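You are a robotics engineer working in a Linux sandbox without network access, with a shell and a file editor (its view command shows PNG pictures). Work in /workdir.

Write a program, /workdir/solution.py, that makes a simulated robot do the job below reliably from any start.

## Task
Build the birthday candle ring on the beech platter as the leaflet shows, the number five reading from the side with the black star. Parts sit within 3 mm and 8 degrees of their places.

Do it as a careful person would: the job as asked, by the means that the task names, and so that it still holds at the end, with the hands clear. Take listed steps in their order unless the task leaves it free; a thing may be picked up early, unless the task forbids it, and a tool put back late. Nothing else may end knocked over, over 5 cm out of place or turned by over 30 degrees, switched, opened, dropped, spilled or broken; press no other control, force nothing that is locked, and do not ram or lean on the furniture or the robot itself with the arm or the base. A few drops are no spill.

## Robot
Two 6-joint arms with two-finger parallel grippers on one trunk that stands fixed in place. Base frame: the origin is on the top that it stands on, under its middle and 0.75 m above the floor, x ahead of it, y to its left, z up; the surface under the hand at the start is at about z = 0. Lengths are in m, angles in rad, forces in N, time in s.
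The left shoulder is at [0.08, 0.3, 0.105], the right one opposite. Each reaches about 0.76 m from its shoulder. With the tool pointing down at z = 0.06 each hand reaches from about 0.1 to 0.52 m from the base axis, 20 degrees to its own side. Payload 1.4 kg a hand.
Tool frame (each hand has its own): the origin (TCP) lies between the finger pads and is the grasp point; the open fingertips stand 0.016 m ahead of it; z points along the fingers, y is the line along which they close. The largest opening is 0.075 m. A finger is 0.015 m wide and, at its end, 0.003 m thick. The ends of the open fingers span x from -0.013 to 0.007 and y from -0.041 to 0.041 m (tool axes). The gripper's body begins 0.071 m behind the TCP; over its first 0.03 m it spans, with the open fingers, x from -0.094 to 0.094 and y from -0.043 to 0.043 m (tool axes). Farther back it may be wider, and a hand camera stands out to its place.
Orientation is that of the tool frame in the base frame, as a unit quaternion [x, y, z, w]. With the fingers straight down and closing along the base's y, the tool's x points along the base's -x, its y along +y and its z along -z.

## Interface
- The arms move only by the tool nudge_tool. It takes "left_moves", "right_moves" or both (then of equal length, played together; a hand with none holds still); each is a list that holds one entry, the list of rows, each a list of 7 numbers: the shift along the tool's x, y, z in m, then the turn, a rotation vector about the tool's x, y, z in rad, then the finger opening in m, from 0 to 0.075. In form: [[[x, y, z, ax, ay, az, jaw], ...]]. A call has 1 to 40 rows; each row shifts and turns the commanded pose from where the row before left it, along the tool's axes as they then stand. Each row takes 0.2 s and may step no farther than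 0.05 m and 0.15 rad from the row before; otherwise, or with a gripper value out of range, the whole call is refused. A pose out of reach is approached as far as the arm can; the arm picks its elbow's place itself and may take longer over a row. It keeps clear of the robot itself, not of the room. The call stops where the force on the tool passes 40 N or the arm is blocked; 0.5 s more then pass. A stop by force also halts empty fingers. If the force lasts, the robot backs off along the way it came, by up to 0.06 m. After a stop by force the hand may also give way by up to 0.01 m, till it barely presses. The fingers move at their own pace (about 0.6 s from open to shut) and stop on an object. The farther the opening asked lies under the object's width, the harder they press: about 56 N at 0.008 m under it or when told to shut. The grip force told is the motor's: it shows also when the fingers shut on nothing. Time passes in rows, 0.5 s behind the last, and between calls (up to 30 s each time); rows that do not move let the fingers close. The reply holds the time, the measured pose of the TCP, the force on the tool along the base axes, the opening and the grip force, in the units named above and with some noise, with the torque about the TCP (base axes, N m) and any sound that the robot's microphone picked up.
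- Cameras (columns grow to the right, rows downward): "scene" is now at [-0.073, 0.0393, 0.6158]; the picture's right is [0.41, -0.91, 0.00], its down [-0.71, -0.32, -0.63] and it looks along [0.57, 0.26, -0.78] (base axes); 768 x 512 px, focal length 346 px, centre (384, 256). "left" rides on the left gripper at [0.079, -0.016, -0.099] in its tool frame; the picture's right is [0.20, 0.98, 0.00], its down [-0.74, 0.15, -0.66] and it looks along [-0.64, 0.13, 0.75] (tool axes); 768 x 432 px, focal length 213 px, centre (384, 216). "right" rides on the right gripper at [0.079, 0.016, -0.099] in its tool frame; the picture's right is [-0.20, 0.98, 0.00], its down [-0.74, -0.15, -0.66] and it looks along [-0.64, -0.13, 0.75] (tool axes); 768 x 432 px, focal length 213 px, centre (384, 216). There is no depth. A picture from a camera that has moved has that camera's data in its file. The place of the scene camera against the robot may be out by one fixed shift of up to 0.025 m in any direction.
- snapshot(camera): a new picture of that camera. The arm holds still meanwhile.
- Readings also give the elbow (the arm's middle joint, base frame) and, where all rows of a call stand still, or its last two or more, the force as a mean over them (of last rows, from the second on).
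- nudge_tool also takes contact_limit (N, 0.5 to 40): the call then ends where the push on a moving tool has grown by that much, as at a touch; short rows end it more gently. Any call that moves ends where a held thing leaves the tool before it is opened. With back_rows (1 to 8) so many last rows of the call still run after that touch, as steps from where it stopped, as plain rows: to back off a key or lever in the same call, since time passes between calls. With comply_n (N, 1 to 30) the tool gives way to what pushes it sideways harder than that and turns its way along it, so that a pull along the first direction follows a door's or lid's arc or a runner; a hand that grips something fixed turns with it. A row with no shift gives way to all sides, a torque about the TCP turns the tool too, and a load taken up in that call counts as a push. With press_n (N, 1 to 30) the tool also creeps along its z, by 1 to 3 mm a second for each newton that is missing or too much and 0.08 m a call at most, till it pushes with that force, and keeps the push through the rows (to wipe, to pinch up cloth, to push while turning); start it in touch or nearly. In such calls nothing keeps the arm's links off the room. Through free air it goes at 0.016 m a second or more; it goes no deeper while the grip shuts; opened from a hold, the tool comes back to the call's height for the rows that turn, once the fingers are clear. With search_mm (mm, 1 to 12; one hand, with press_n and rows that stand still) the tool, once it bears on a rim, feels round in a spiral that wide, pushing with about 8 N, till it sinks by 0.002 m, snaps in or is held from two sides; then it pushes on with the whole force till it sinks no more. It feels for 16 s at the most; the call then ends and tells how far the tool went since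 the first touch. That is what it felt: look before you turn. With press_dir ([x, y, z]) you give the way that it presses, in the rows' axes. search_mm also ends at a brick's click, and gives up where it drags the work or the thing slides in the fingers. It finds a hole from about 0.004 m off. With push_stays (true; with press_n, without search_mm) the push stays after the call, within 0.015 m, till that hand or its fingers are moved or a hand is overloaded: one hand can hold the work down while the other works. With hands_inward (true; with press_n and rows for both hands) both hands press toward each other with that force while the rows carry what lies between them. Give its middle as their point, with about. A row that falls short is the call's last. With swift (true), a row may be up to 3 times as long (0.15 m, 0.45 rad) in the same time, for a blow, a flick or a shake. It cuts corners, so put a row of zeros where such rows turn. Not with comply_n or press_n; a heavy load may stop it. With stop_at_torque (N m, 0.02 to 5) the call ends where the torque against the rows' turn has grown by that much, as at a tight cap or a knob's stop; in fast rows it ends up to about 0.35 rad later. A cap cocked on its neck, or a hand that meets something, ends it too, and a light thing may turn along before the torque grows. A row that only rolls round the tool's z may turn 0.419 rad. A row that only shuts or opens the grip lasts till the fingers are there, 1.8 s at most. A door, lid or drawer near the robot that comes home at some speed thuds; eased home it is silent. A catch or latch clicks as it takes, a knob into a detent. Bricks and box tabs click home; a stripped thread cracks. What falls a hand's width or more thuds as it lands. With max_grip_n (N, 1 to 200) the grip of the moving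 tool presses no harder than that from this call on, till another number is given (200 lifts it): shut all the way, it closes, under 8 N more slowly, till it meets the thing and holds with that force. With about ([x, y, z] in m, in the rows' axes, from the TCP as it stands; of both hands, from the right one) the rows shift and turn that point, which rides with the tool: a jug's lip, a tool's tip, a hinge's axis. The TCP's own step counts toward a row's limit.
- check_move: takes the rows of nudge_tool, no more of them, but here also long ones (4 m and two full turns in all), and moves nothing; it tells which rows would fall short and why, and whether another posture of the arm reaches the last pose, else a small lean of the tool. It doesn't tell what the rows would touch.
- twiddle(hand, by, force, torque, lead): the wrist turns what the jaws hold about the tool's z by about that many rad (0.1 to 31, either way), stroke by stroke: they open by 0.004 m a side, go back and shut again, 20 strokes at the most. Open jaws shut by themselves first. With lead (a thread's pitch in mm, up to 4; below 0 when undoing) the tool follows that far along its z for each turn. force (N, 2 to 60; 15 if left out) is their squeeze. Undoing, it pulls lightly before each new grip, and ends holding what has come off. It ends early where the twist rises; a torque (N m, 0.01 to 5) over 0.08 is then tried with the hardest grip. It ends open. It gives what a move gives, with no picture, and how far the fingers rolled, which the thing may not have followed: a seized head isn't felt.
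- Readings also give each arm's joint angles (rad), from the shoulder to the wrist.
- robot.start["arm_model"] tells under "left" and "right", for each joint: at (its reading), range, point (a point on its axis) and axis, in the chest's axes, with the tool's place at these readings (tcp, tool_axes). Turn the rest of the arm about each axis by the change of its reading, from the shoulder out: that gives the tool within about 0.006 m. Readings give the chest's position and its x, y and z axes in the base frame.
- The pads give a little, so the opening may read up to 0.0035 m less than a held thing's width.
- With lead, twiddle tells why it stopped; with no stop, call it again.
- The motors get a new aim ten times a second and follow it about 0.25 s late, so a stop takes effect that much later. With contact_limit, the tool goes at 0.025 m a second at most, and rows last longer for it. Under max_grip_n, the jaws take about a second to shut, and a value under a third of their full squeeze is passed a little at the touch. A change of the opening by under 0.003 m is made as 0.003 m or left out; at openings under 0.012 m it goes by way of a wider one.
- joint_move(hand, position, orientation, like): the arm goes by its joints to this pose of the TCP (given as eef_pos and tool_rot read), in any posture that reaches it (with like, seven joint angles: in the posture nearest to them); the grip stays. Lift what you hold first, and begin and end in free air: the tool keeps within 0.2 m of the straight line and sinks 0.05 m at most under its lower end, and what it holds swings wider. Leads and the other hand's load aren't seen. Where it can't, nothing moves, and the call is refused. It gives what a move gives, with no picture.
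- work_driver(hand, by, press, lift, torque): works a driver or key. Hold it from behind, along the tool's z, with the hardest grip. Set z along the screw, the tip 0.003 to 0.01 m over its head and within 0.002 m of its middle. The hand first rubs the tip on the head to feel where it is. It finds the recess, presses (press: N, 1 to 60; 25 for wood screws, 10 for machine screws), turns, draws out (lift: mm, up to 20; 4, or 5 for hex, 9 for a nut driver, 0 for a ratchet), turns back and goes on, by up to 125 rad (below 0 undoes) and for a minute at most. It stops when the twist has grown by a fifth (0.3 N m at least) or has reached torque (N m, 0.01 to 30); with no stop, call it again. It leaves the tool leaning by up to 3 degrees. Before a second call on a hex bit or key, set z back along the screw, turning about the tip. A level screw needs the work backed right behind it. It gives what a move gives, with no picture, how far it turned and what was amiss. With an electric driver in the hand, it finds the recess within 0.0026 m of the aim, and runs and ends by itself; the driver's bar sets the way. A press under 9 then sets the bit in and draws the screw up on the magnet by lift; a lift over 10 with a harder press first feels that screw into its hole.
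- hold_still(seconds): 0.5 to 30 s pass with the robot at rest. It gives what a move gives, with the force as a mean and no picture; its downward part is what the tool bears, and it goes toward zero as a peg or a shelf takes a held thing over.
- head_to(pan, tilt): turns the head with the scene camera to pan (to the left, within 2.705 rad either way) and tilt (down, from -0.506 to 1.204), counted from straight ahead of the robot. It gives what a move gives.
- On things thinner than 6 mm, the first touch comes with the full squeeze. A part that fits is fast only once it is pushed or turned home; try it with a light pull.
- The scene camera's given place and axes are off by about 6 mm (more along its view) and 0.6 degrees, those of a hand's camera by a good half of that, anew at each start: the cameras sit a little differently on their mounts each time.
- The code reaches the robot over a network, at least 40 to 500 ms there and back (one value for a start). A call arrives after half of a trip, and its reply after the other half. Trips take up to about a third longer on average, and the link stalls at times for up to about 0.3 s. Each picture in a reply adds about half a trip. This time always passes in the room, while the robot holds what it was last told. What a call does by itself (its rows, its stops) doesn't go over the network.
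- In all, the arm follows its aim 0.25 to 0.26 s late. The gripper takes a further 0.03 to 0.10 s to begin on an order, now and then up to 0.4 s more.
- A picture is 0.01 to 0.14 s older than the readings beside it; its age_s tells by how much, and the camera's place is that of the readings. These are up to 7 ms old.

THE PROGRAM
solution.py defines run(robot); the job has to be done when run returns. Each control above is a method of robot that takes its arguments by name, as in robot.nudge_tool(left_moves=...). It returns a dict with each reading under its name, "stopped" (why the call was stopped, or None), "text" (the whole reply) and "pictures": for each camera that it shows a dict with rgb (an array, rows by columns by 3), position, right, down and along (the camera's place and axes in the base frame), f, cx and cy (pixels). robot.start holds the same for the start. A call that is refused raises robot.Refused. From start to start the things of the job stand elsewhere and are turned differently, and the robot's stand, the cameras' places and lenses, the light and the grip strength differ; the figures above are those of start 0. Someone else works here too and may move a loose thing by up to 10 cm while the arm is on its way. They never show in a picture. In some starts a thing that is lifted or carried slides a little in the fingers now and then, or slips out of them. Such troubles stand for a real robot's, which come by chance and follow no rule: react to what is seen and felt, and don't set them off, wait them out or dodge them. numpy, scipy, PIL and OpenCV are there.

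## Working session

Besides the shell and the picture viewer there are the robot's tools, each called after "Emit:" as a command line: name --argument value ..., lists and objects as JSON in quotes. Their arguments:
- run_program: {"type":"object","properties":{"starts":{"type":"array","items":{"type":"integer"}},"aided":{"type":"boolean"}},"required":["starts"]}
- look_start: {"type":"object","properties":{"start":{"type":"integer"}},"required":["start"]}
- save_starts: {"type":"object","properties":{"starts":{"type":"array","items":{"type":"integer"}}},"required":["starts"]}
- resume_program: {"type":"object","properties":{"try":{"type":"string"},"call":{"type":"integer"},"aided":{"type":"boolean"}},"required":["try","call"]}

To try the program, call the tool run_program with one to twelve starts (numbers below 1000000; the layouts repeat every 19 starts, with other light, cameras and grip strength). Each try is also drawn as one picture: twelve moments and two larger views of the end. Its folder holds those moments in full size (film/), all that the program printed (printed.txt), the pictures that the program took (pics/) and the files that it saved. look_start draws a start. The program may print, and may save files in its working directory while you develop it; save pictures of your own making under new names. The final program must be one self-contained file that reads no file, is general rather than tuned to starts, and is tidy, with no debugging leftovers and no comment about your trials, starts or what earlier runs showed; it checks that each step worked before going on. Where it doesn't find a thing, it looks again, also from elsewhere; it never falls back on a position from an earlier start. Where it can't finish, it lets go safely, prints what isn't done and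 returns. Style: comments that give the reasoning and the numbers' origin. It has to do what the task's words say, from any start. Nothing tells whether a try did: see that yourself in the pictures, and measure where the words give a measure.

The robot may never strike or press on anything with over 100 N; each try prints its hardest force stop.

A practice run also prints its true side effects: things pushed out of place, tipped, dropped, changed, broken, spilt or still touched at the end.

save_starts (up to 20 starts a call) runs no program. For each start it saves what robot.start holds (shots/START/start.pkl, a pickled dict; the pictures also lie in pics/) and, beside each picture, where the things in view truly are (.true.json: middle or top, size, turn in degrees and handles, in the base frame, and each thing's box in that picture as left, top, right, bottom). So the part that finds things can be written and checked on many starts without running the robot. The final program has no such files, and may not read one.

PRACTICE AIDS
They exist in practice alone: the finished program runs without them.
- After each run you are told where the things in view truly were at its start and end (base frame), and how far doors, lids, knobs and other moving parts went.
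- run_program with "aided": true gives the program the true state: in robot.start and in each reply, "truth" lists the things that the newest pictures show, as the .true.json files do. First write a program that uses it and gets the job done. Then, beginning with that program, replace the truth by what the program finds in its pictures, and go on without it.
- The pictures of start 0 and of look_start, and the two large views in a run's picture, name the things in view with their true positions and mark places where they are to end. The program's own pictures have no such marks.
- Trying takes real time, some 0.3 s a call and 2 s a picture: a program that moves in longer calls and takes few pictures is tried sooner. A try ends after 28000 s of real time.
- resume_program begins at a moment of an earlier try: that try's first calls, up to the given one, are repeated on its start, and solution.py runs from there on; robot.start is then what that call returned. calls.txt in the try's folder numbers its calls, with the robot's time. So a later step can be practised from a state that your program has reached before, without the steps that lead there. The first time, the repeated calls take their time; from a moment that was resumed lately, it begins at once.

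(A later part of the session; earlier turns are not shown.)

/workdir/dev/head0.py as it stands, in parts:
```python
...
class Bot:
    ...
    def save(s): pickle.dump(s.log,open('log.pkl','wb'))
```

Emit:
run_program --starts '[7]' --aided true

```text
start 7: the program ran to its end; ended at 55 s after 48 calls; force stops 0; side effects: none; picture: runs/004_start7/film.png
truly, at the start (base frame, m): beech platter middle [0.3, 0.045, 0.026], turned -90.0 degrees; red ring quarter middle [0.321, -0.157, 0.02], turned -106.0 degrees; yellow ring quarter middle [0.393, 0.28, 0.02], turned -90.0 degrees; green ring quarter middle [0.313, 0.28, 0.02], turned -90.0 degrees; blue ring quarter middle [0.429, -0.172, 0.02], turned -89.0 degrees; candle cup middle [0.111, 0.224, 0.012], turned -90.0 degrees; birthday candle middle [0.234, -0.095, 0.047], turned -90.0 degrees; birthday candle middle [0.234, -0.139, 0.047], turned -90.0 degrees; candle cup middle [0.116, 0.162, 0.013], turned -72.0 degrees; birthday candle middle [0.234, -0.183, 0.047], turned -90.0 degrees; candle cup middle [0.144, 0.282, 0.024], turned 141.0 degrees; birthday candle middle [0.234, -0.227, 0.047], turned -90.0 degrees; candle cup middle [0.472, -0.004, 0.012], turned 89.0 degrees; birthday candle middle [0.234, -0.271, 0.047], turned -90.0 degrees; heart figure middle [0.168, -0.125, 0.034], turned -90.0 degrees; tree figure middle [0.168, -0.198, 0.038], turned -90.0 degrees
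truly, at the end (base frame, m): beech platter middle [0.3, 0.045, 0.026], turned -90.0 degrees; yellow ring quarter middle [0.393, 0.28, 0.02], turned -90.0 degrees; green ring quarter middle [0.258, 0.39, 0.019], turned -78.0 degrees; blue ring quarter middle [0.429, -0.172, 0.02], turned -89.0 degrees; candle cup middle [0.111, 0.224, 0.012], turned -90.0 degrees; candle cup middle [0.121, 0.376, 0.013], turned 36.0 degrees; candle cup middle [0.116, 0.162, 0.013], turned -72.0 degrees; candle cup middle [0.144, 0.282, 0.024], turned 141.0 degrees; candle cup middle [0.472, -0.004, 0.012], turned 89.0 degrees; heart figure middle [0.168, -0.125, 0.034], turned -90.0 degrees; tree figure middle [0.168, -0.198, 0.038], turned -90.0 degrees; number five middle [0.168, -0.05, 0.05], turned -90.0 degrees; candle ring board middle [0.29, 0.045, 0.014], turned -90.0 degrees; striped chair middle [0.43, 0.393, -0.307], turned 0.0 degrees
.6, -5.4] 0.075 [0.586, 0.948, 0.0, 0.536, 1.435, 1.597, -0.11]
7 left [0.36  0.045 0.12 ] err [-4.6 19.  -6. ] [-3.6 -6.3  9.4] None [4.2, -3.3, 3.0] 0.075 [0.602, 0.415, 0.0, 1.353, 1.248, 1.592, 0.768]
8 left [0.34  0.045 0.08 ] err [ 0.  11.4 -7.9] [-3.8 -6.2  9.4] None [4.5, -3.2, -0.1] 0.075 [0.641, 0.389, 0.0, 1.557, 1.07, 1.593, 0.803]
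9 left [0.3   0.045 0.08 ] err [  2.1   4.9 -12. ] [-3.9 -6.6 10.2] None [2.9, -4.5, 1.0] 0.075 [0.77, 0.342, 0.0, 1.635, 1.038, 1.613, 0.422]
10 left [0.3   0.045 0.12 ] err [ -2.4   5.6 -12.6] [-4.1 -6.7  9.9] None [2.5, -3.3, 1.7] 0.075 [0.899, 0.305, 0.0, 1.536, 1.176, 1.628, -0.503]
11 left [0.3   0.045 0.12 ] err [  0.    4.2 -13.9] [ -8.  -10.5  -1.8] None [-4.4, 4.0, -1.4] 0.075 [0.801, 0.593, 0.0, 1.157, 1.511, 1.576, 0.075]
12 left [0.36 0.28 0.12] err [  1.4   4.7 -34. ] [-7.  -9.3 -1.1] None [4.3, -0.3, 2.1] 0.075 [-0.014, 0.141, 0.0, 1.819, 1.023, 1.443, -0.024]
13 left [0.33 0.28 0.07] err [ 10.3  -1.3 -36.2] [-7.1 -9.4 -1.6] None [4.5, 0.9, 0.4] 0.075 [0.003, 0.113, 0.0, 2.065, 0.799, 1.443, -0.014]
14 left [0.25 0.28 0.1 ] err [  8.4   2.  -50.4] [-7.5 -9.9 -1. ] None [2.0, -0.3, -0.1] 0.075 [0.0, 0.11, 0.0, 2.066, 1.145, 1.449, -0.052]
15 left [0.22 0.4  0.1 ] err [  8.2 -10.1 -68.1] [-10.4  -9.2  -0.6] None [-0.7, -2.3, 3.4] 0.075 [-0.665, -0.093, 0.0, 2.304, 0.916, 1.33, -0.152]
16 left [0.2  0.5  0.12] err [ 11.7   3.4 -88.1] [-7.3 -9.8 -1.4] None [-1.0, -0.3, 0.4] 0.075 [-1.061, 0.19, 0.0, 2.014, 0.969, 1.36, -0.042]
17 right [ 0.36 -0.17  0.13] err [ 1.4 -0.1  0.9] [ 0.1 -0.1  0.4] None [-2.2, -0.5, -1.1] 0.075 [0.4, 0.391, 0.0, 1.332, 1.417, 1.569, 0.044]
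18 right [ 0.25 -0.17  0.13] err [ 0.2 -0.4 -0.9] [0.1 0.3 0.3] None [3.7, 1.2, 2.5] 0.075 [0.585, 0.009, 0.0, 1.799, 1.335, 1.567, 0.056]
19 right [ 0.17 -0.13  0.11] err [ 0.1 -1.3  1.1] [-0.2  0.1 -0.1] None [1.6, 3.1, 1.1] 0.075 [1.002, -0.094, 0.0, 1.972, 1.271, 1.571, -0.044]
20 right [ 0.17 -0.05  0.13] err [-0.5  0.5 -0.3] [ 0.2 -0.  -0.4] None [-0.6, -3.7, -1.5] 0.075 [1.215, 0.159, 0.0, 1.634, 1.347, 1.571, -0.351]
21 right [ 0.17 -0.05  0.13] err [ 0.3  0.  -0.5] [-0.4  0.2  0.4] None [1.3, 3.2, 1.7] 0.075 [1.051, 0.134, 0.0, 1.667, 1.349, 1.571, 0.695]
22 right [0.17 0.05 0.13] err [ 0.8 -0.3 -0.2] [ 0.3 -0.  -0.3] None [-1.4, -6.1, -2.2] 0.075 [1.276, 0.562, 0.0, 1.082, 1.492, 1.569, -0.113]
23 right [0.14 0.15 0.06] err [-1.4 -0.8 -0.9] [-0.4  0.1  0.4] None [1.3, -0.7, 0.3] 0.075 [1.396, 0.429, 0.0, 1.602, 0.595, 1.567, -0.003]
```

```bash
cd /workdir; head -8 runs/004_start7/printed.txt; cat runs/004_start7/calls.txt | head -20; ls runs/004_start7/pics/*.png
```

```text
1 left [0.36 0.15 0.2 ] err [ 0.  -0.3 -0.4] [ 0.1  0.6 -0.1] None [2.4, -1.5, 2.5] 0.075 [0.492, -0.188, 0.0, 1.803, 0.843, 1.658, 0.112]
1 left [0.47 0.06 0.2 ] err [-0.4 -1.7  1. ] [-0.3  0.  -0.4] None [-4.1, 3.9, -3.0] 0.075 [0.607, 0.298, 0.0, 1.323, 0.78, 1.864, 0.312]
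2 left [ 0.46 -0.04  0.16] err [3.5 0.2 1. ] [-0.3 -0.7  0.3] None [-5.3, 5.0, -2.5] 0.075 [0.757, 0.578, 0.0, 1.044, 0.852, 1.836, 0.321]
3 left [ 0.46 -0.04  0.09] err [ 1.8 -0.7  1.5] [-0.4 -0.4 -0.4] None [-7.1, 6.6, -1.5] 0.075 [0.749, 0.766, 0.0, 0.935, 0.979, 1.841, 0.504]
4 left [0.46 0.04 0.09] err [-0.6  2.6 -2.7] [0.3 0.1 0.4] None [6.0, -3.4, 1.7] 0.075 [0.614, 0.511, 0.0, 1.363, 0.791, 1.792, 0.391]
5 left [0.46 0.14 0.12] err [ 0.3  1.7 -1.7] [ 0.2 -0.2  0.4] None [4.6, -2.7, 1.5] 0.075 [0.401, 0.298, 0.0, 1.546, 0.784, 1.689, 0.202]
6 left [0.45 0.02 0.09] err [17.8 20.6  6.3] [ -6.8 -10.9  10.2] None [-10.3, 6.6, -5.4] 0.075 [0.586, 0.948, 0.0, 0.536, 1.435, 1.597, -0.11]
7 left [0.36  0.045 0.12 ] err [-4.6 19.  -6. ] [-3.6 -6.3  9.4] None [4.2, -3.3, 3.0] 0.075 [0.602, 0.415, 0.0, 1.353, 1.248, 1.592, 0.768]
1 2.4 s nudge_tool
2 4.5 s nudge_tool
3 4.6 s snapshot
4 6.5 s nudge_tool
5 6.6 s snapshot
6 8.3 s nudge_tool
7 8.4 s snapshot
8 10.1 s nudge_tool
9 10.2 s snapshot
10 12.1 s nudge_tool
11 12.4 s snapshot
12 14.5 s nudge_tool
13 14.6 s snapshot
14 17.3 s nudge_tool
15 17.4 s snapshot
16 18.9 s nudge_tool
17 19.1 s snapshot
18 21.2 s nudge_tool
19 21.3 s snapshot
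20 24.2 s nudge_tool
runs/004_start7/pics/000_left.png
runs/004_start7/pics/000_right.png
runs/004_start7/pics/000_scene.png
runs/004_start7/pics/003_left.png
runs/004_start7/pics/006_left.png
runs/004_start7/pics/008_left.png
runs/004_start7/pics/010_left.png
runs/004_start7/pics/013_left.png
runs/004_start7/pics/015_left.png
runs/004_start7/pics/018_left.png
runs/004_start7/pics/020_left.png
runs/004_start7/pics/022_left.png
runs/004_start7/pics/025_left.png
runs/004_start7/pics/027_left.png
runs/004_start7/pics/030_left.png
runs/004_start7/pics/032_left.png
runs/004_start7/pics/034_left.png
runs/004_start7/pics/037_left.png
runs/004_start7/pics/039_left.png
runs/004_start7/pics/041_right.png
runs/004_start7/pics/044_right.png
runs/004_start7/pics/046_right.png
runs/004_start7/pics/048_right.png
runs/004_start7/pics/051_right.png
runs/004_start7/pics/053_right.png
runs/004_start7/pics/056_right.png
runs/004_start7/pics/057_scene.png
```

View /workdir/runs/004_start7/film.png

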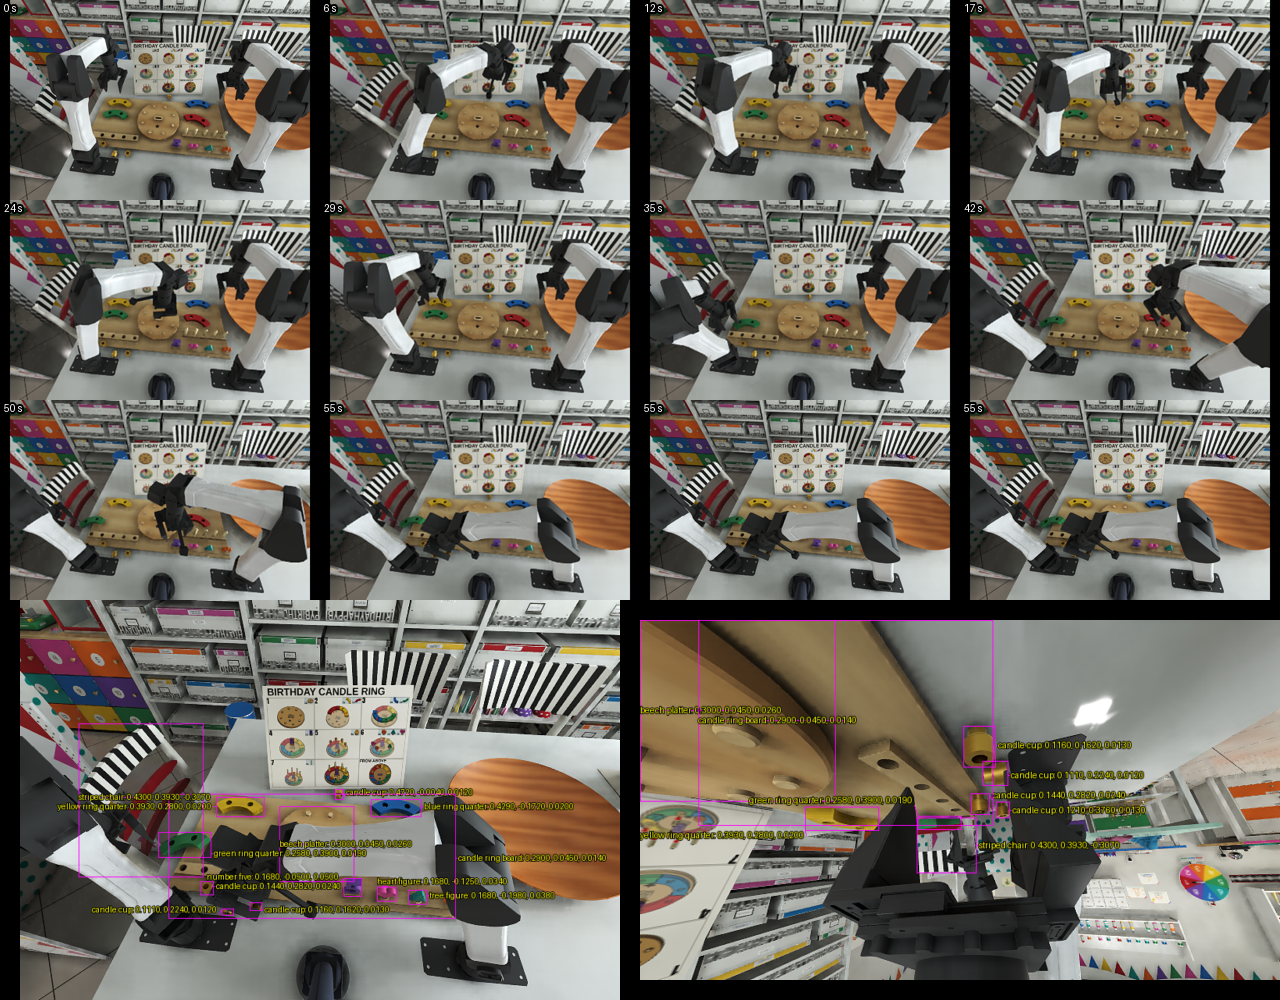

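```bash
cd /workdir; cat > dev/mont.py <<'E'
import sys
from PIL import Image,ImageDraw
out=sys.argv[1]; fs=sys.argv[2:]; nc=2
M=Image.new('RGB',(768*nc,432*((len(fs)+nc-1)//nc)))
for i,f in enumerate(fs):
    im=Image.open(f).convert('RGB')
    if 'scene' not in f: im=im.rotate(180)
    ImageDraw.Draw(im).text((5,5),f.split('/')[-1],fill='red'); M.paste(im,(i%nc*768,i//nc*432))
M.save(out)
E
P=runs/004_start7/pics; python3 dev/mont.py v/a.png $P/003_left.png $P/006_left.png $P/008_left.png $P/010_left.png $P/013_left.png $P/015_left.png
```

```text
(no output)
```

View /workdir/v/a.png

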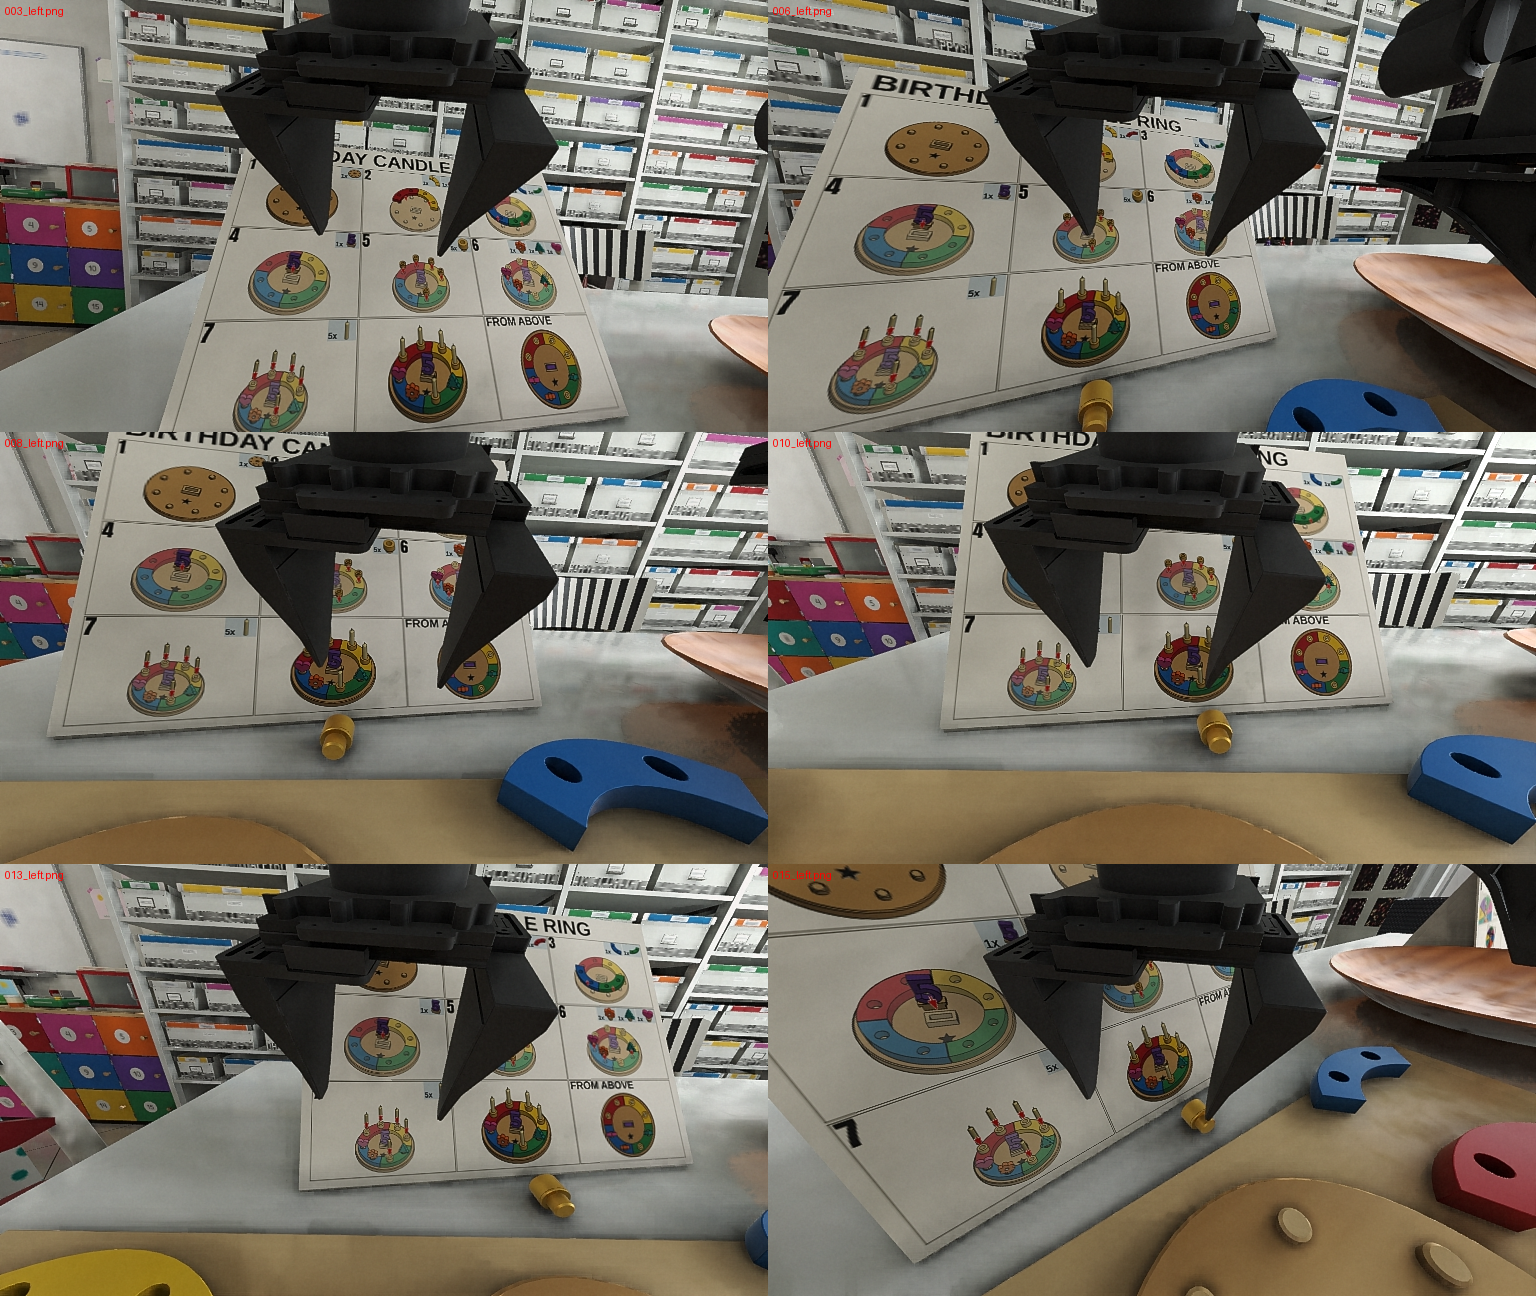

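```bash
cd /workdir; cat > /tmp/a.py <<'E'
from PIL import Image
P='runs/004_start7/pics/'
a=Image.open(P+'003_left.png').rotate(180).crop((370,230,620,430)).resize((1000,800),Image.BICUBIC)
b=Image.open(P+'010_left.png').rotate(180).crop((505,185,605,275)).resize((600,540),Image.BICUBIC)
M=Image.new('RGB',(1600,800));M.paste(a,(0,0));M.paste(b,(1000,0));M.save('v/b.png')
E
python3 /tmp/a.py; P=runs/004_start7/pics; python3 dev/mont.py v/a.png $P/018_left.png $P/022_left.png $P/027_left.png $P/030_left.png $P/041_right.png $P/044_right.png $P/046_right.png $P/048_right.png
```

```text
(no output)
```

View /workdir/v/b.png

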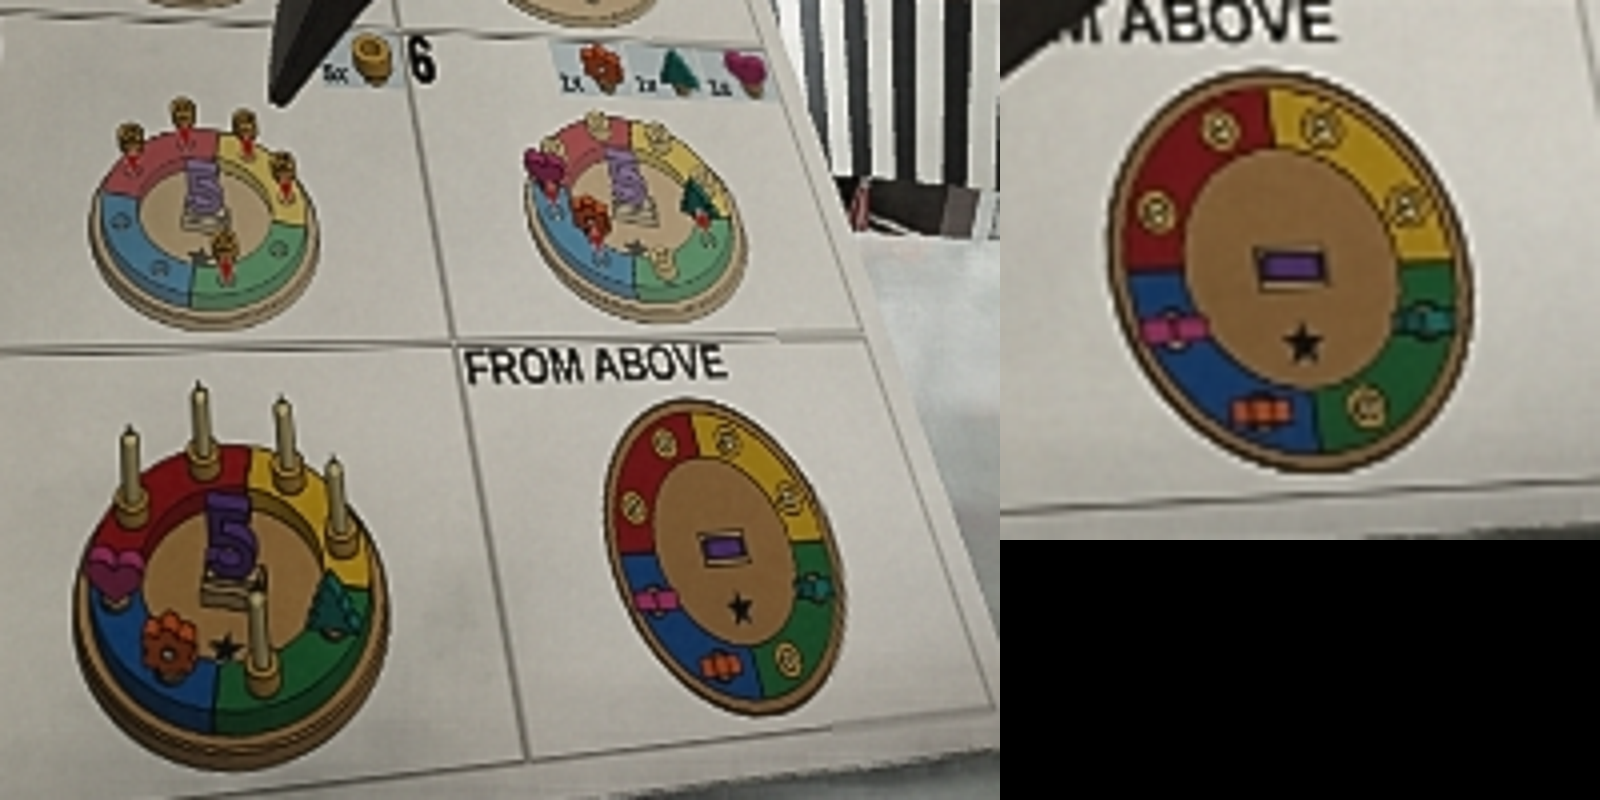

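View /workdir/v/a.png

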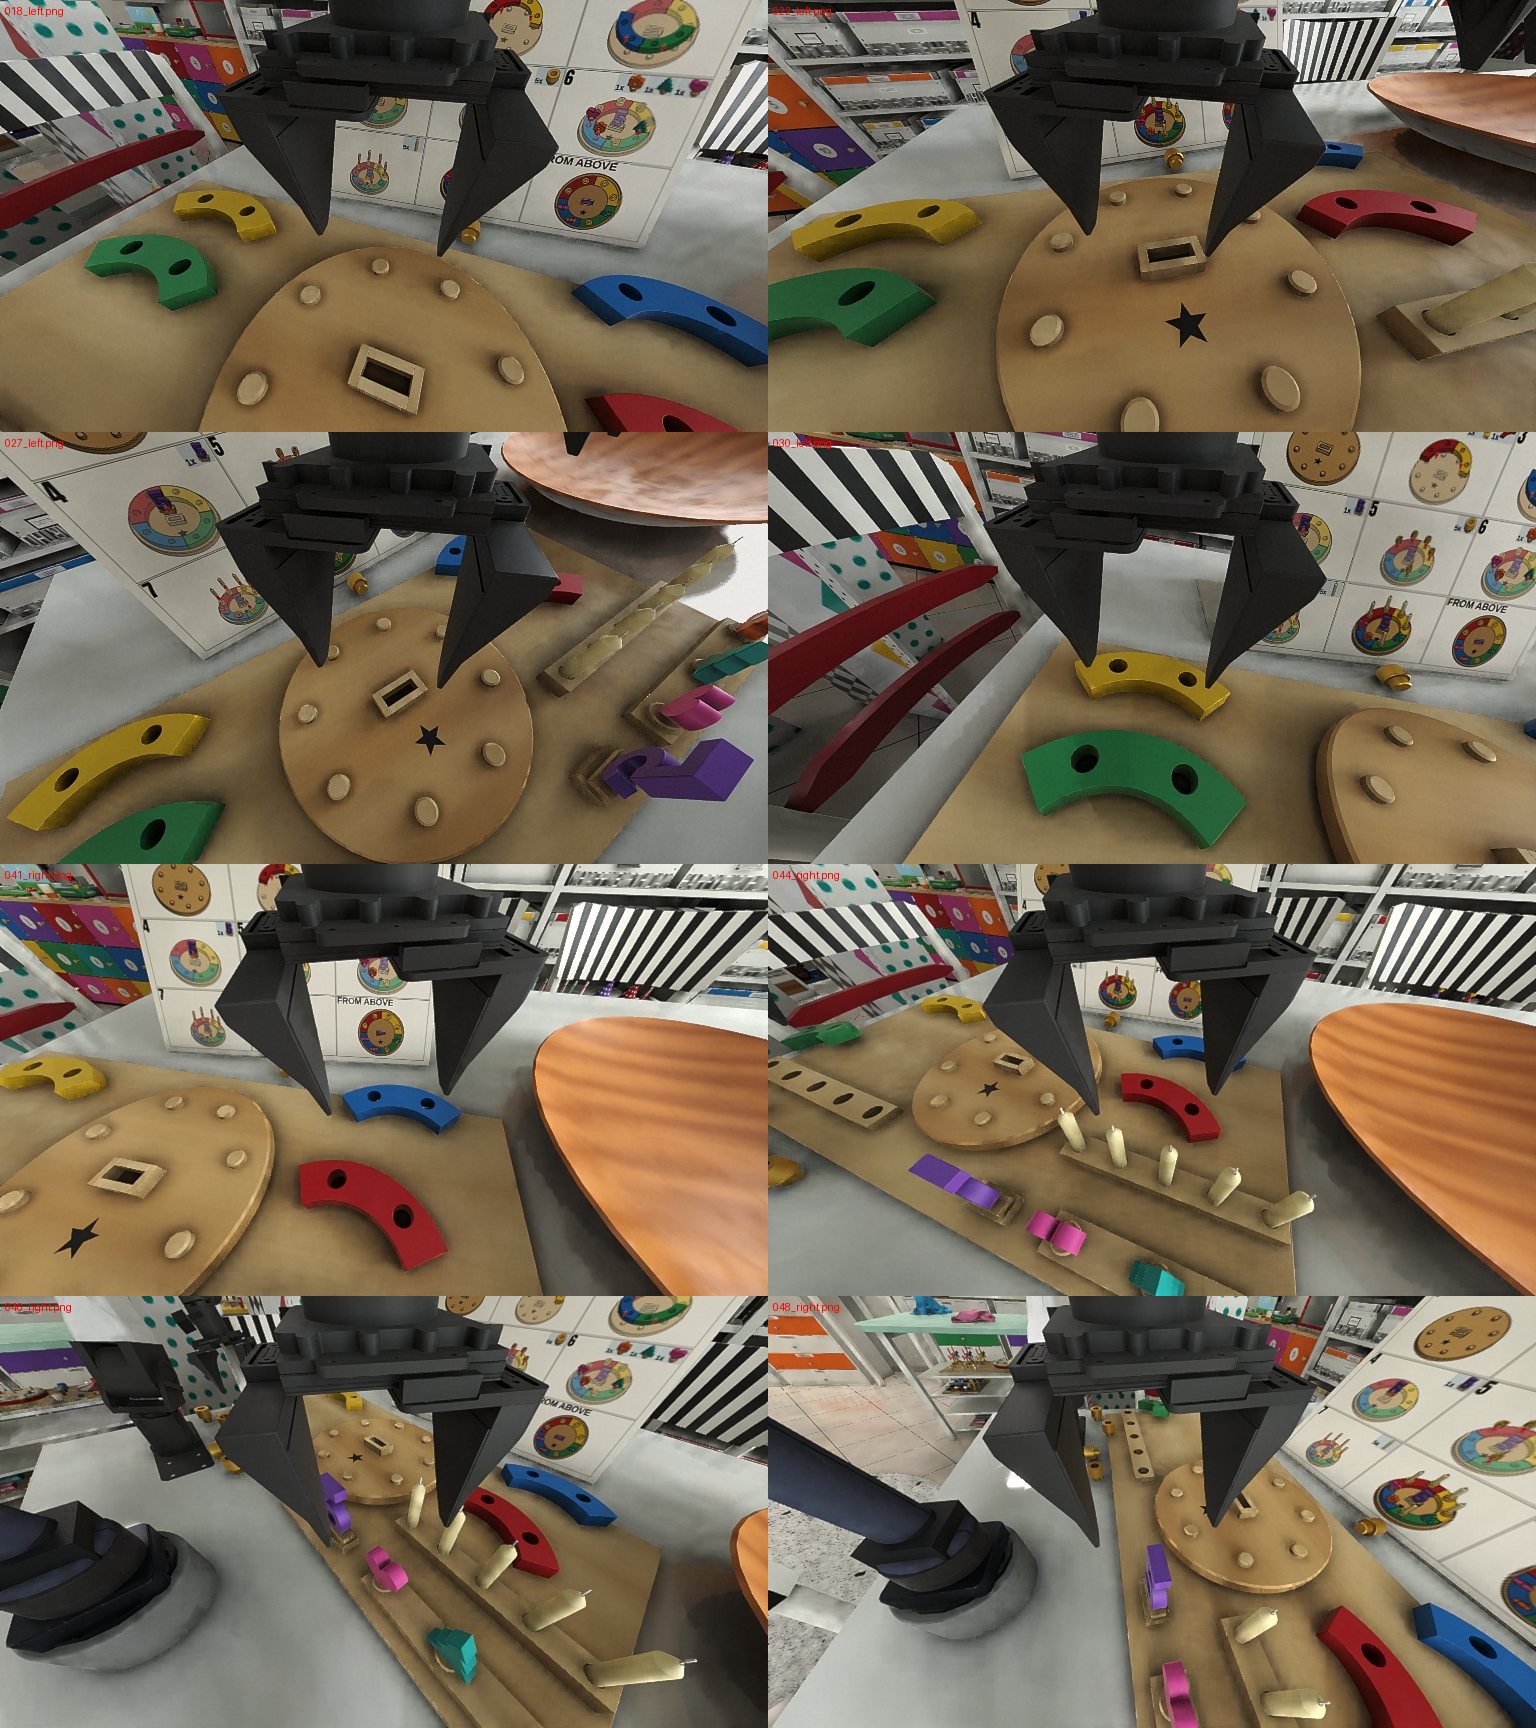

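```bash
cd /workdir
cat > /tmp/a.py <<'E'
from PIL import Image
P='runs/004_start7/pics/'
def c(f,box,k): 
    a=Image.open(P+f).rotate(180).crop(box); return a.resize((a.width*k,a.height*k),Image.BICUBIC)
M=Image.new('RGB',(1600,1200))
M.paste(c('022_left.png',(350,220,550,420),4),(0,0))
M.paste(c('030_left.png',(280,280,480,430),4),(800,0))
M.paste(c('008_left.png',(305,270,375,335),6),(0,800))
M.paste(c('027_left.png',(560,240,768,380),3),(430,780))
M.paste(c('046_right.png',(300,170,480,370),3),(1060,600))
M.save('v/b.png')
E
python3 /tmp/a.py; P=runs/004_start7/pics; python3 dev/mont.py v/a.png $P/051_right.png $P/053_right.png $P/034_left.png $P/037_left.png
```

```text
(no output)
```

View /workdir/v/b.png

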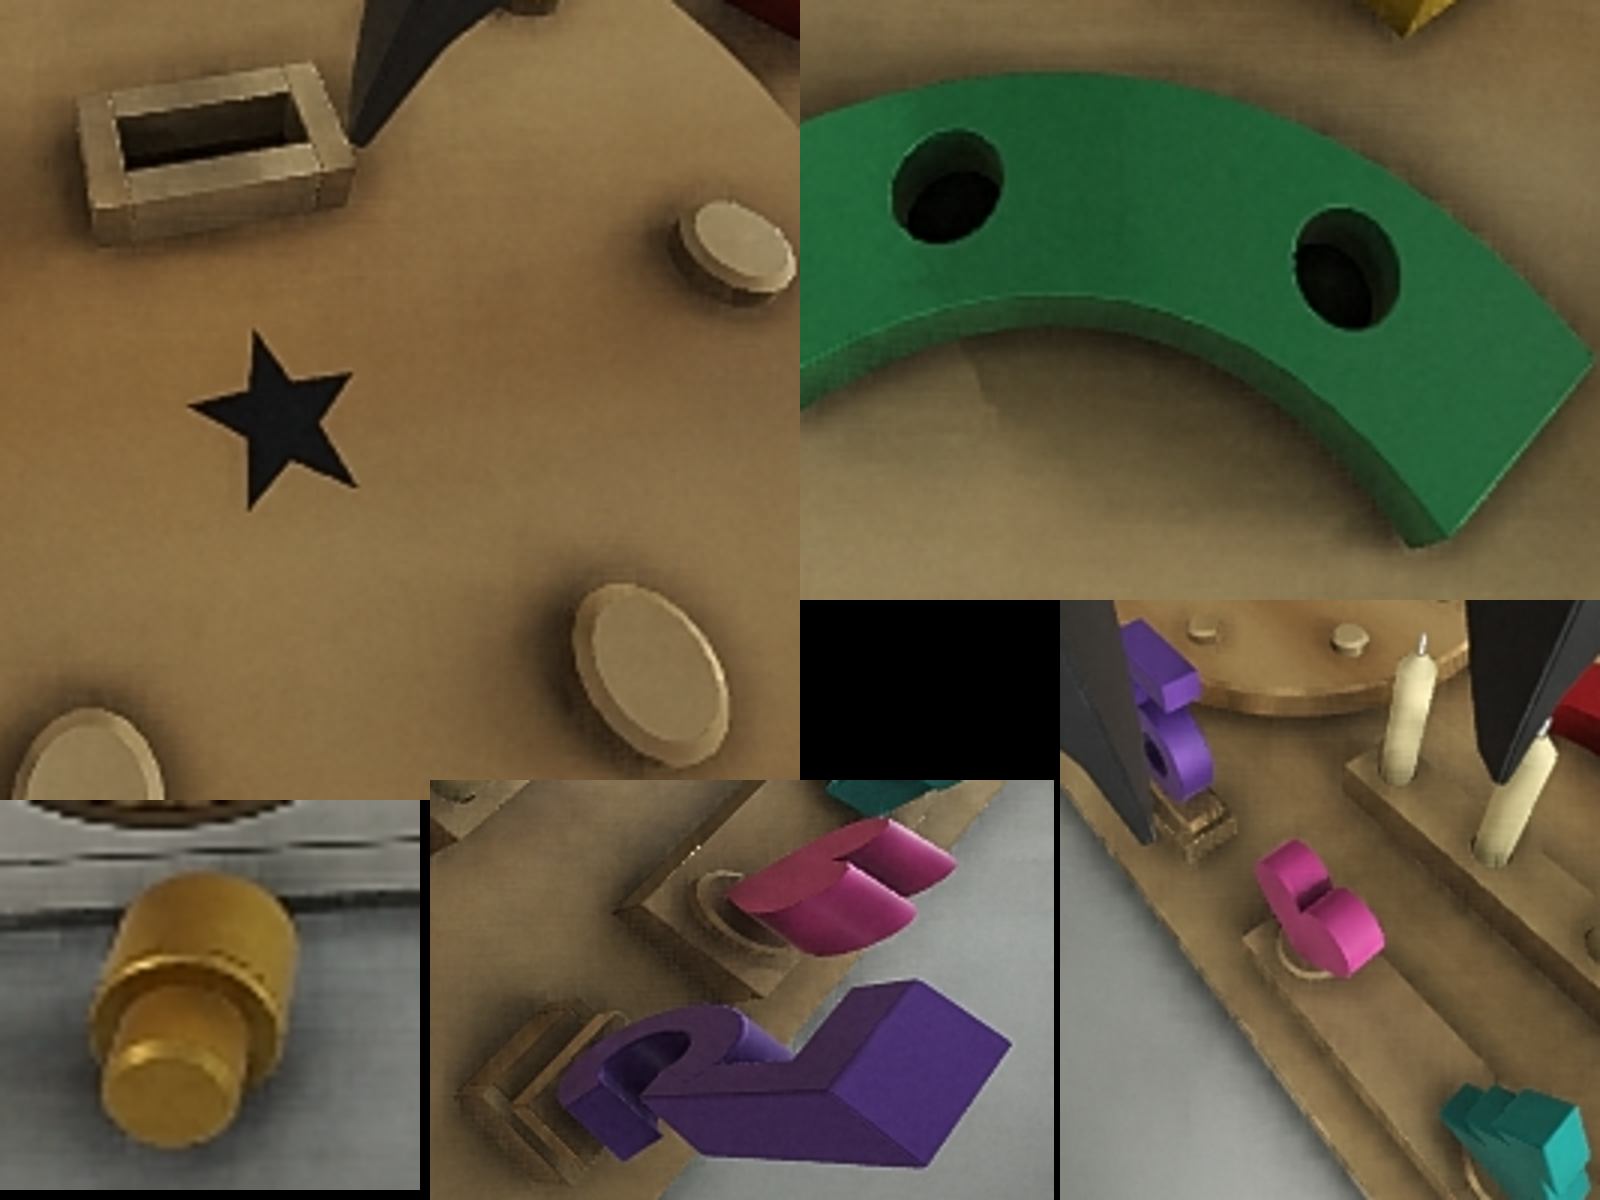

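View /workdir/v/a.png

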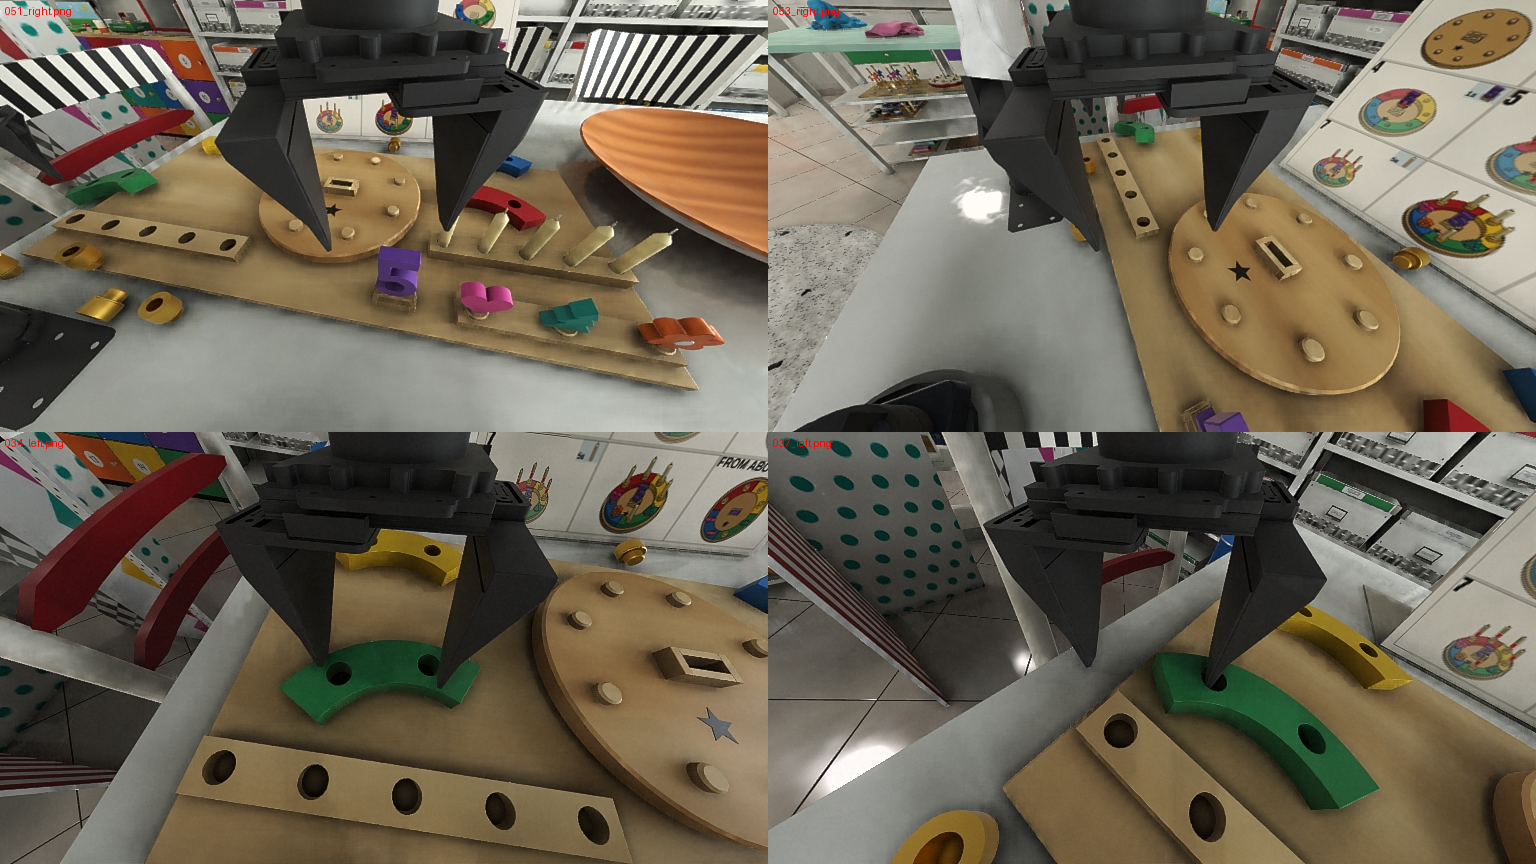

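```bash
cd /workdir; cat > /tmp/a.py <<'E'
import pickle,numpy as np
from scipy.spatial.transform import Rotation as Rot
np.set_printoptions(precision=4,suppress=True,linewidth=170)
log=pickle.load(open('runs/004_start7/log.pkl','rb'))
seen={}
for r in log:
    for t in r['truth']: seen.setdefault(t['name'],t)
for k,t in seen.items(): print(t)
M=log[0]['arm_model']
def fk(h,q):
    m=M[h]; T=np.eye(4); T[2,3]=.105
    for i in [0,1,3,4,5,6]:
        R=Rot.from_rotvec(np.array(m['axis'][i])*(q[i]-m['at'][i])).as_matrix(); p=np.array(m['point'][i])
        S=np.eye(4); S[:3,:3]=R; S[:3,3]=p-R@p; T=T@S
    E=np.eye(4); E[:3,:3]=np.array(m['tool_axes']).T; E[:3,3]=m['tcp']
    return T@E
for r in log[1:-1]:
    h=r['cam']; T=fk(h,r[h+'_joint angles']); R=Rot.from_quat(r[h+'_tool_rot']).as_matrix()
    p=r['pictures'][h]; Rc=np.array([p['right'],p['down'],p['along']]).T
    print(h,(T[:3,3]-r[h+'_eef_pos'])*1e3,Rot.from_matrix(R.T@T[:3,:3]).as_rotvec(degrees=True),R.T@(p['position']-r[h+'_eef_pos']),Rot.from_matrix(R.T@Rc).as_rotvec(),p['age_s'])
E
python3 /tmp/a.py
```

```text
{'name': 'beech platter', 'centre': [0.3, 0.045, 0.026], 'size': [0.22, 0.22, 0.03], 'yaw': -90.0, 'tilt': 0, 'foot_top_z': [0.011, 0.041]}
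{'name': 'red ring quarter', 'centre': [0.321, -0.157, 0.02], 'size': [0.14, 0.053, 0.018], 'yaw': -106.0, 'tilt': 0, 'foot_top_z': [0.011, 0.029]}
{'name': 'yellow ring quarter', 'centre': [0.393, 0.28, 0.02], 'size': [0.14, 0.053, 0.018], 'yaw': -90.0, 'tilt': 0, 'foot_top_z': [0.011, 0.029]}
{'name': 'green ring quarter', 'centre': [0.313, 0.28, 0.02], 'size': [0.14, 0.053, 0.018], 'yaw': -90.0, 'tilt': 0, 'foot_top_z': [0.011, 0.029]}
{'name': 'blue ring quarter', 'centre': [0.429, -0.172, 0.02], 'size': [0.14, 0.053, 0.018], 'yaw': -89.0, 'tilt': 0, 'foot_top_z': [0.011, 0.029]}
{'name': 'candle cup', 'centre': [0.111, 0.224, 0.012], 'size': [0.024, 0.024, 0.026], 'yaw': -90.0, 'tilt': 90, 'foot_top_z': [-0.005, 0.029]}
{'name': 'birthday candle', 'centre': [0.234, -0.095, 0.047], 'size': [0.012, 0.012, 0.072], 'yaw': -90.0, 'tilt': 0, 'foot_top_z': [0.011, 0.083]}
{'name': 'heart figure', 'centre': [0.168, -0.125, 0.034], 'size': [0.04, 0.022, 0.047], 'yaw': -90.0, 'tilt': 0, 'foot_top_z': [0.011, 0.058]}
{'name': 'tree figure', 'centre': [0.168, -0.198, 0.038], 'size': [0.038, 0.022, 0.053], 'yaw': -90.0, 'tilt': 0, 'foot_top_z': [0.011, 0.064]}
{'name': 'number five', 'centre': [0.168, -0.05, 0.05], 'size': [0.038, 0.014, 0.078], 'yaw': -90.0, 'tilt': 0, 'foot_top_z': [0.011, 0.089]}
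{'name': 'candle ring board', 'centre': [0.29, 0.045, 0.014], 'size': [0.68, 0.3, 0.027], 'yaw': -90.0, 'tilt': 0, 'foot_top_z': [0.0, 0.027]}
{'name': 'striped chair', 'centre': [0.43, 0.393, -0.307], 'size': [0.437, 0.525, 0.885], 'yaw': 0.0, 'tilt': 0, 'foot_top_z': [-0.75, 0.135]}Traceback (most recent call last):
  File "/tmp/a.py", line 18, in <module>
    h=r['cam']; T=fk(h,r[h+'_joint angles']); R=Rot.from_quat(r[h+'_tool_rot']).as_matrix()
                       ~^^^^^^^^^^^^^^^^^^^
KeyError: 'left_joint angles'
```

```bash
cd /workdir; cat > /tmp/b.py <<'E'
import pickle
log=pickle.load(open('runs/004_start7/log.pkl','rb'))
print(log[1].keys()); print(log[1]['text']); print({k:v for k,v in log[1]['pictures']['left'].items() if k!='rgb'})
E
python3 /tmp/b.py; tail -n 32 runs/003_start7/printed.txt | cut -c1-200
```

```text
dict_keys(['stopped', 'text', 'taken', 'truth', 'pictures', 'cmd', 'cam'])
taken
{'position': array([0.3426, 0.0649, 0.2162]), 'right': array([ 0.0362,  0.9884, -0.1475]), 'down': array([0.086 , 0.1439, 0.9858]), 'along': array([ 0.9956, -0.0484, -0.0799]), 'f': 213.4, 'cx': 384.0, 'cy': 216.0, 'age_s': 0.022}
right_gripper_force: 0.1
right_joint angles: [0.003, 0.433, 0.0, 1.271, 1.438, 1.567, 0.01]
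right_elbow: [0.1908, -0.2991, 0.3448]
left joints allow a turn about the tool's z of: [2.269, -1.92]
chest position: [0.0001, -0.0001, 0.105]
chest axes: [[1.0, 0.0, 0.0], [0.0, 1.0, 0.0], [0.0, 0.0, 1.0]]
head pan, tilt: [0.112, 0.89]
0.7607758045196533 dict_keys(['stopped', 'text', 'taken', 'truth', 'pictures']) taken
1.1483166217803955 time_s: 11.3
left_eef_pos: [0.3306, 0.0495, 0.1294]
left_tool_rot: [0.254, 0.963, -0.023, 0.089]
left_contact_force: [-2.8, 4.0, -1.0]
left_mean force: [-3.21, 3.64, -2.05]
left_torque: [0.0, -0.07, 0.03]
left_finger_gap: 0.075
left_gripper_force: 0.1
left_joint angles: [0.74, 0.379, 0.0, 1.34, 1.244, 1.613, 0.22]
left_elbow: [0.147, 0.221, 0.35]
right_eef_pos: [0.3977, -0.2977, 0.1313]
right_tool_rot: [0.003, 1.0, 0.002, 0.0]
right_contact_force: [0.4, 0.6, 0.6]
right_mean force: [-0.01, 0.0, -0.09]
right_torque: [0.04, 0.0, 0.01]
right_finger_gap: 0.075
right_gripper_force: 0.1
right_joint angles: [0.003, 0.433, 0.0, 1.271, 1.438, 1.567, 0.01]
right_elbow: [0.1908, -0.2991, 0.3448]
chest position: [0.0001, -0.0001, 0.105]
chest axes: [[1.0, 0.0, 0.0], [0.0, 1.0, 0.0], [0.0, 0.0, 1.0]]
head pan, tilt: [0.112, 0.89]
[{'name': 'beech platter', 'centre': [0.3, 0.045, 0.026], 'size': [0.22, 0.22, 0.03], 'yaw': -90.0, 'tilt': 0, 'foot_top_z': [0.011, 0.041]}, {'name': 'red ring quarter', 'centre': [0.321, -0.157, 0.0
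[{'name': 'beech platter', 'centre': [0.3, 0.045, 0.026], 'size': [0.22, 0.22, 0.03], 'yaw': -90.0, 'tilt': 0, 'foot_top_z': [0.011, 0.041]}, {'name': 'red ring quarter', 'centre': [0.321, -0.157, 0.0
```

```bash
cd /workdir; cat > /tmp/a.py <<'E'
import pickle,numpy as np
from scipy.spatial.transform import Rotation as Rot
np.set_printoptions(precision=5,suppress=True,linewidth=170)
out={'left':[],'right':[]}
for s in range(19):
  d=pickle.load(open(f'shots/{s}/start.pkl','rb'))
  for h in out:
    m=d['arm_model'][h]; P=np.array(m['point']); A=np.array(m['axis']); q=m['at']; R=np.array(m['tool_axes']).T
    # wrist centre
    t=np.linalg.lstsq(np.c_[A[5],-A[6]],P[6]-P[5],rcond=None)[0]; W=P[5]+t[0]*A[5]
    u=P[3]-P[1]; f=P[4]-P[3]; w=W-P[4]
    ang=lambda v:np.arctan2(v[0],v[2])
    p=d['pictures'][h]; Rr=Rot.from_quat(d[h+'_tool_rot']).as_matrix(); Rc=np.array([p['right'],p['down'],p['along']]).T
    out[h].append([np.linalg.norm(u),ang(u)-q[1],np.linalg.norm(f),ang(f)-q[1]-q[3],np.linalg.norm(w),(ang(w)-q[1]-q[3]-q[4]+3)%(2*np.pi)-3,(W-P[1])@A[1],*(R.T@(m['tcp']-W)),*(Rr.T@(p['position']-d[h+'_eef_pos'])),*Rot.from_matrix(Rr.T@Rc).as_rotvec()])
for h in out: print(h,np.mean(out[h],0),np.std(out[h],0),sep='\n')
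E
python3 /tmp/a.py
```

```text
left
[ 0.26404 -0.00005  0.25224 -0.24014  0.074   -0.00001  0.00002  0.04401 -0.00001  0.1663   0.07905 -0.01645 -0.09998 -0.59997 -0.48734  1.30404]
[0.00003 0.00011 0.00003 0.00018 0.00005 0.00058 0.00004 0.00004 0.00004 0.00004 0.00028 0.00016 0.00015 0.00097 0.00136 0.00115]
right
[ 0.26403 -0.00006  0.25224 -0.24019  0.074   -0.00012 -0.00003  0.044   -0.       0.16631  0.07906  0.01636 -0.09861 -0.51436 -0.63215  1.68925]
[0.00003 0.00013 0.00004 0.00014 0.00004 0.00041 0.00003 0.00005 0.00005 0.00003 0.00033 0.00031 0.00015 0.00103 0.00107 0.00111]
```

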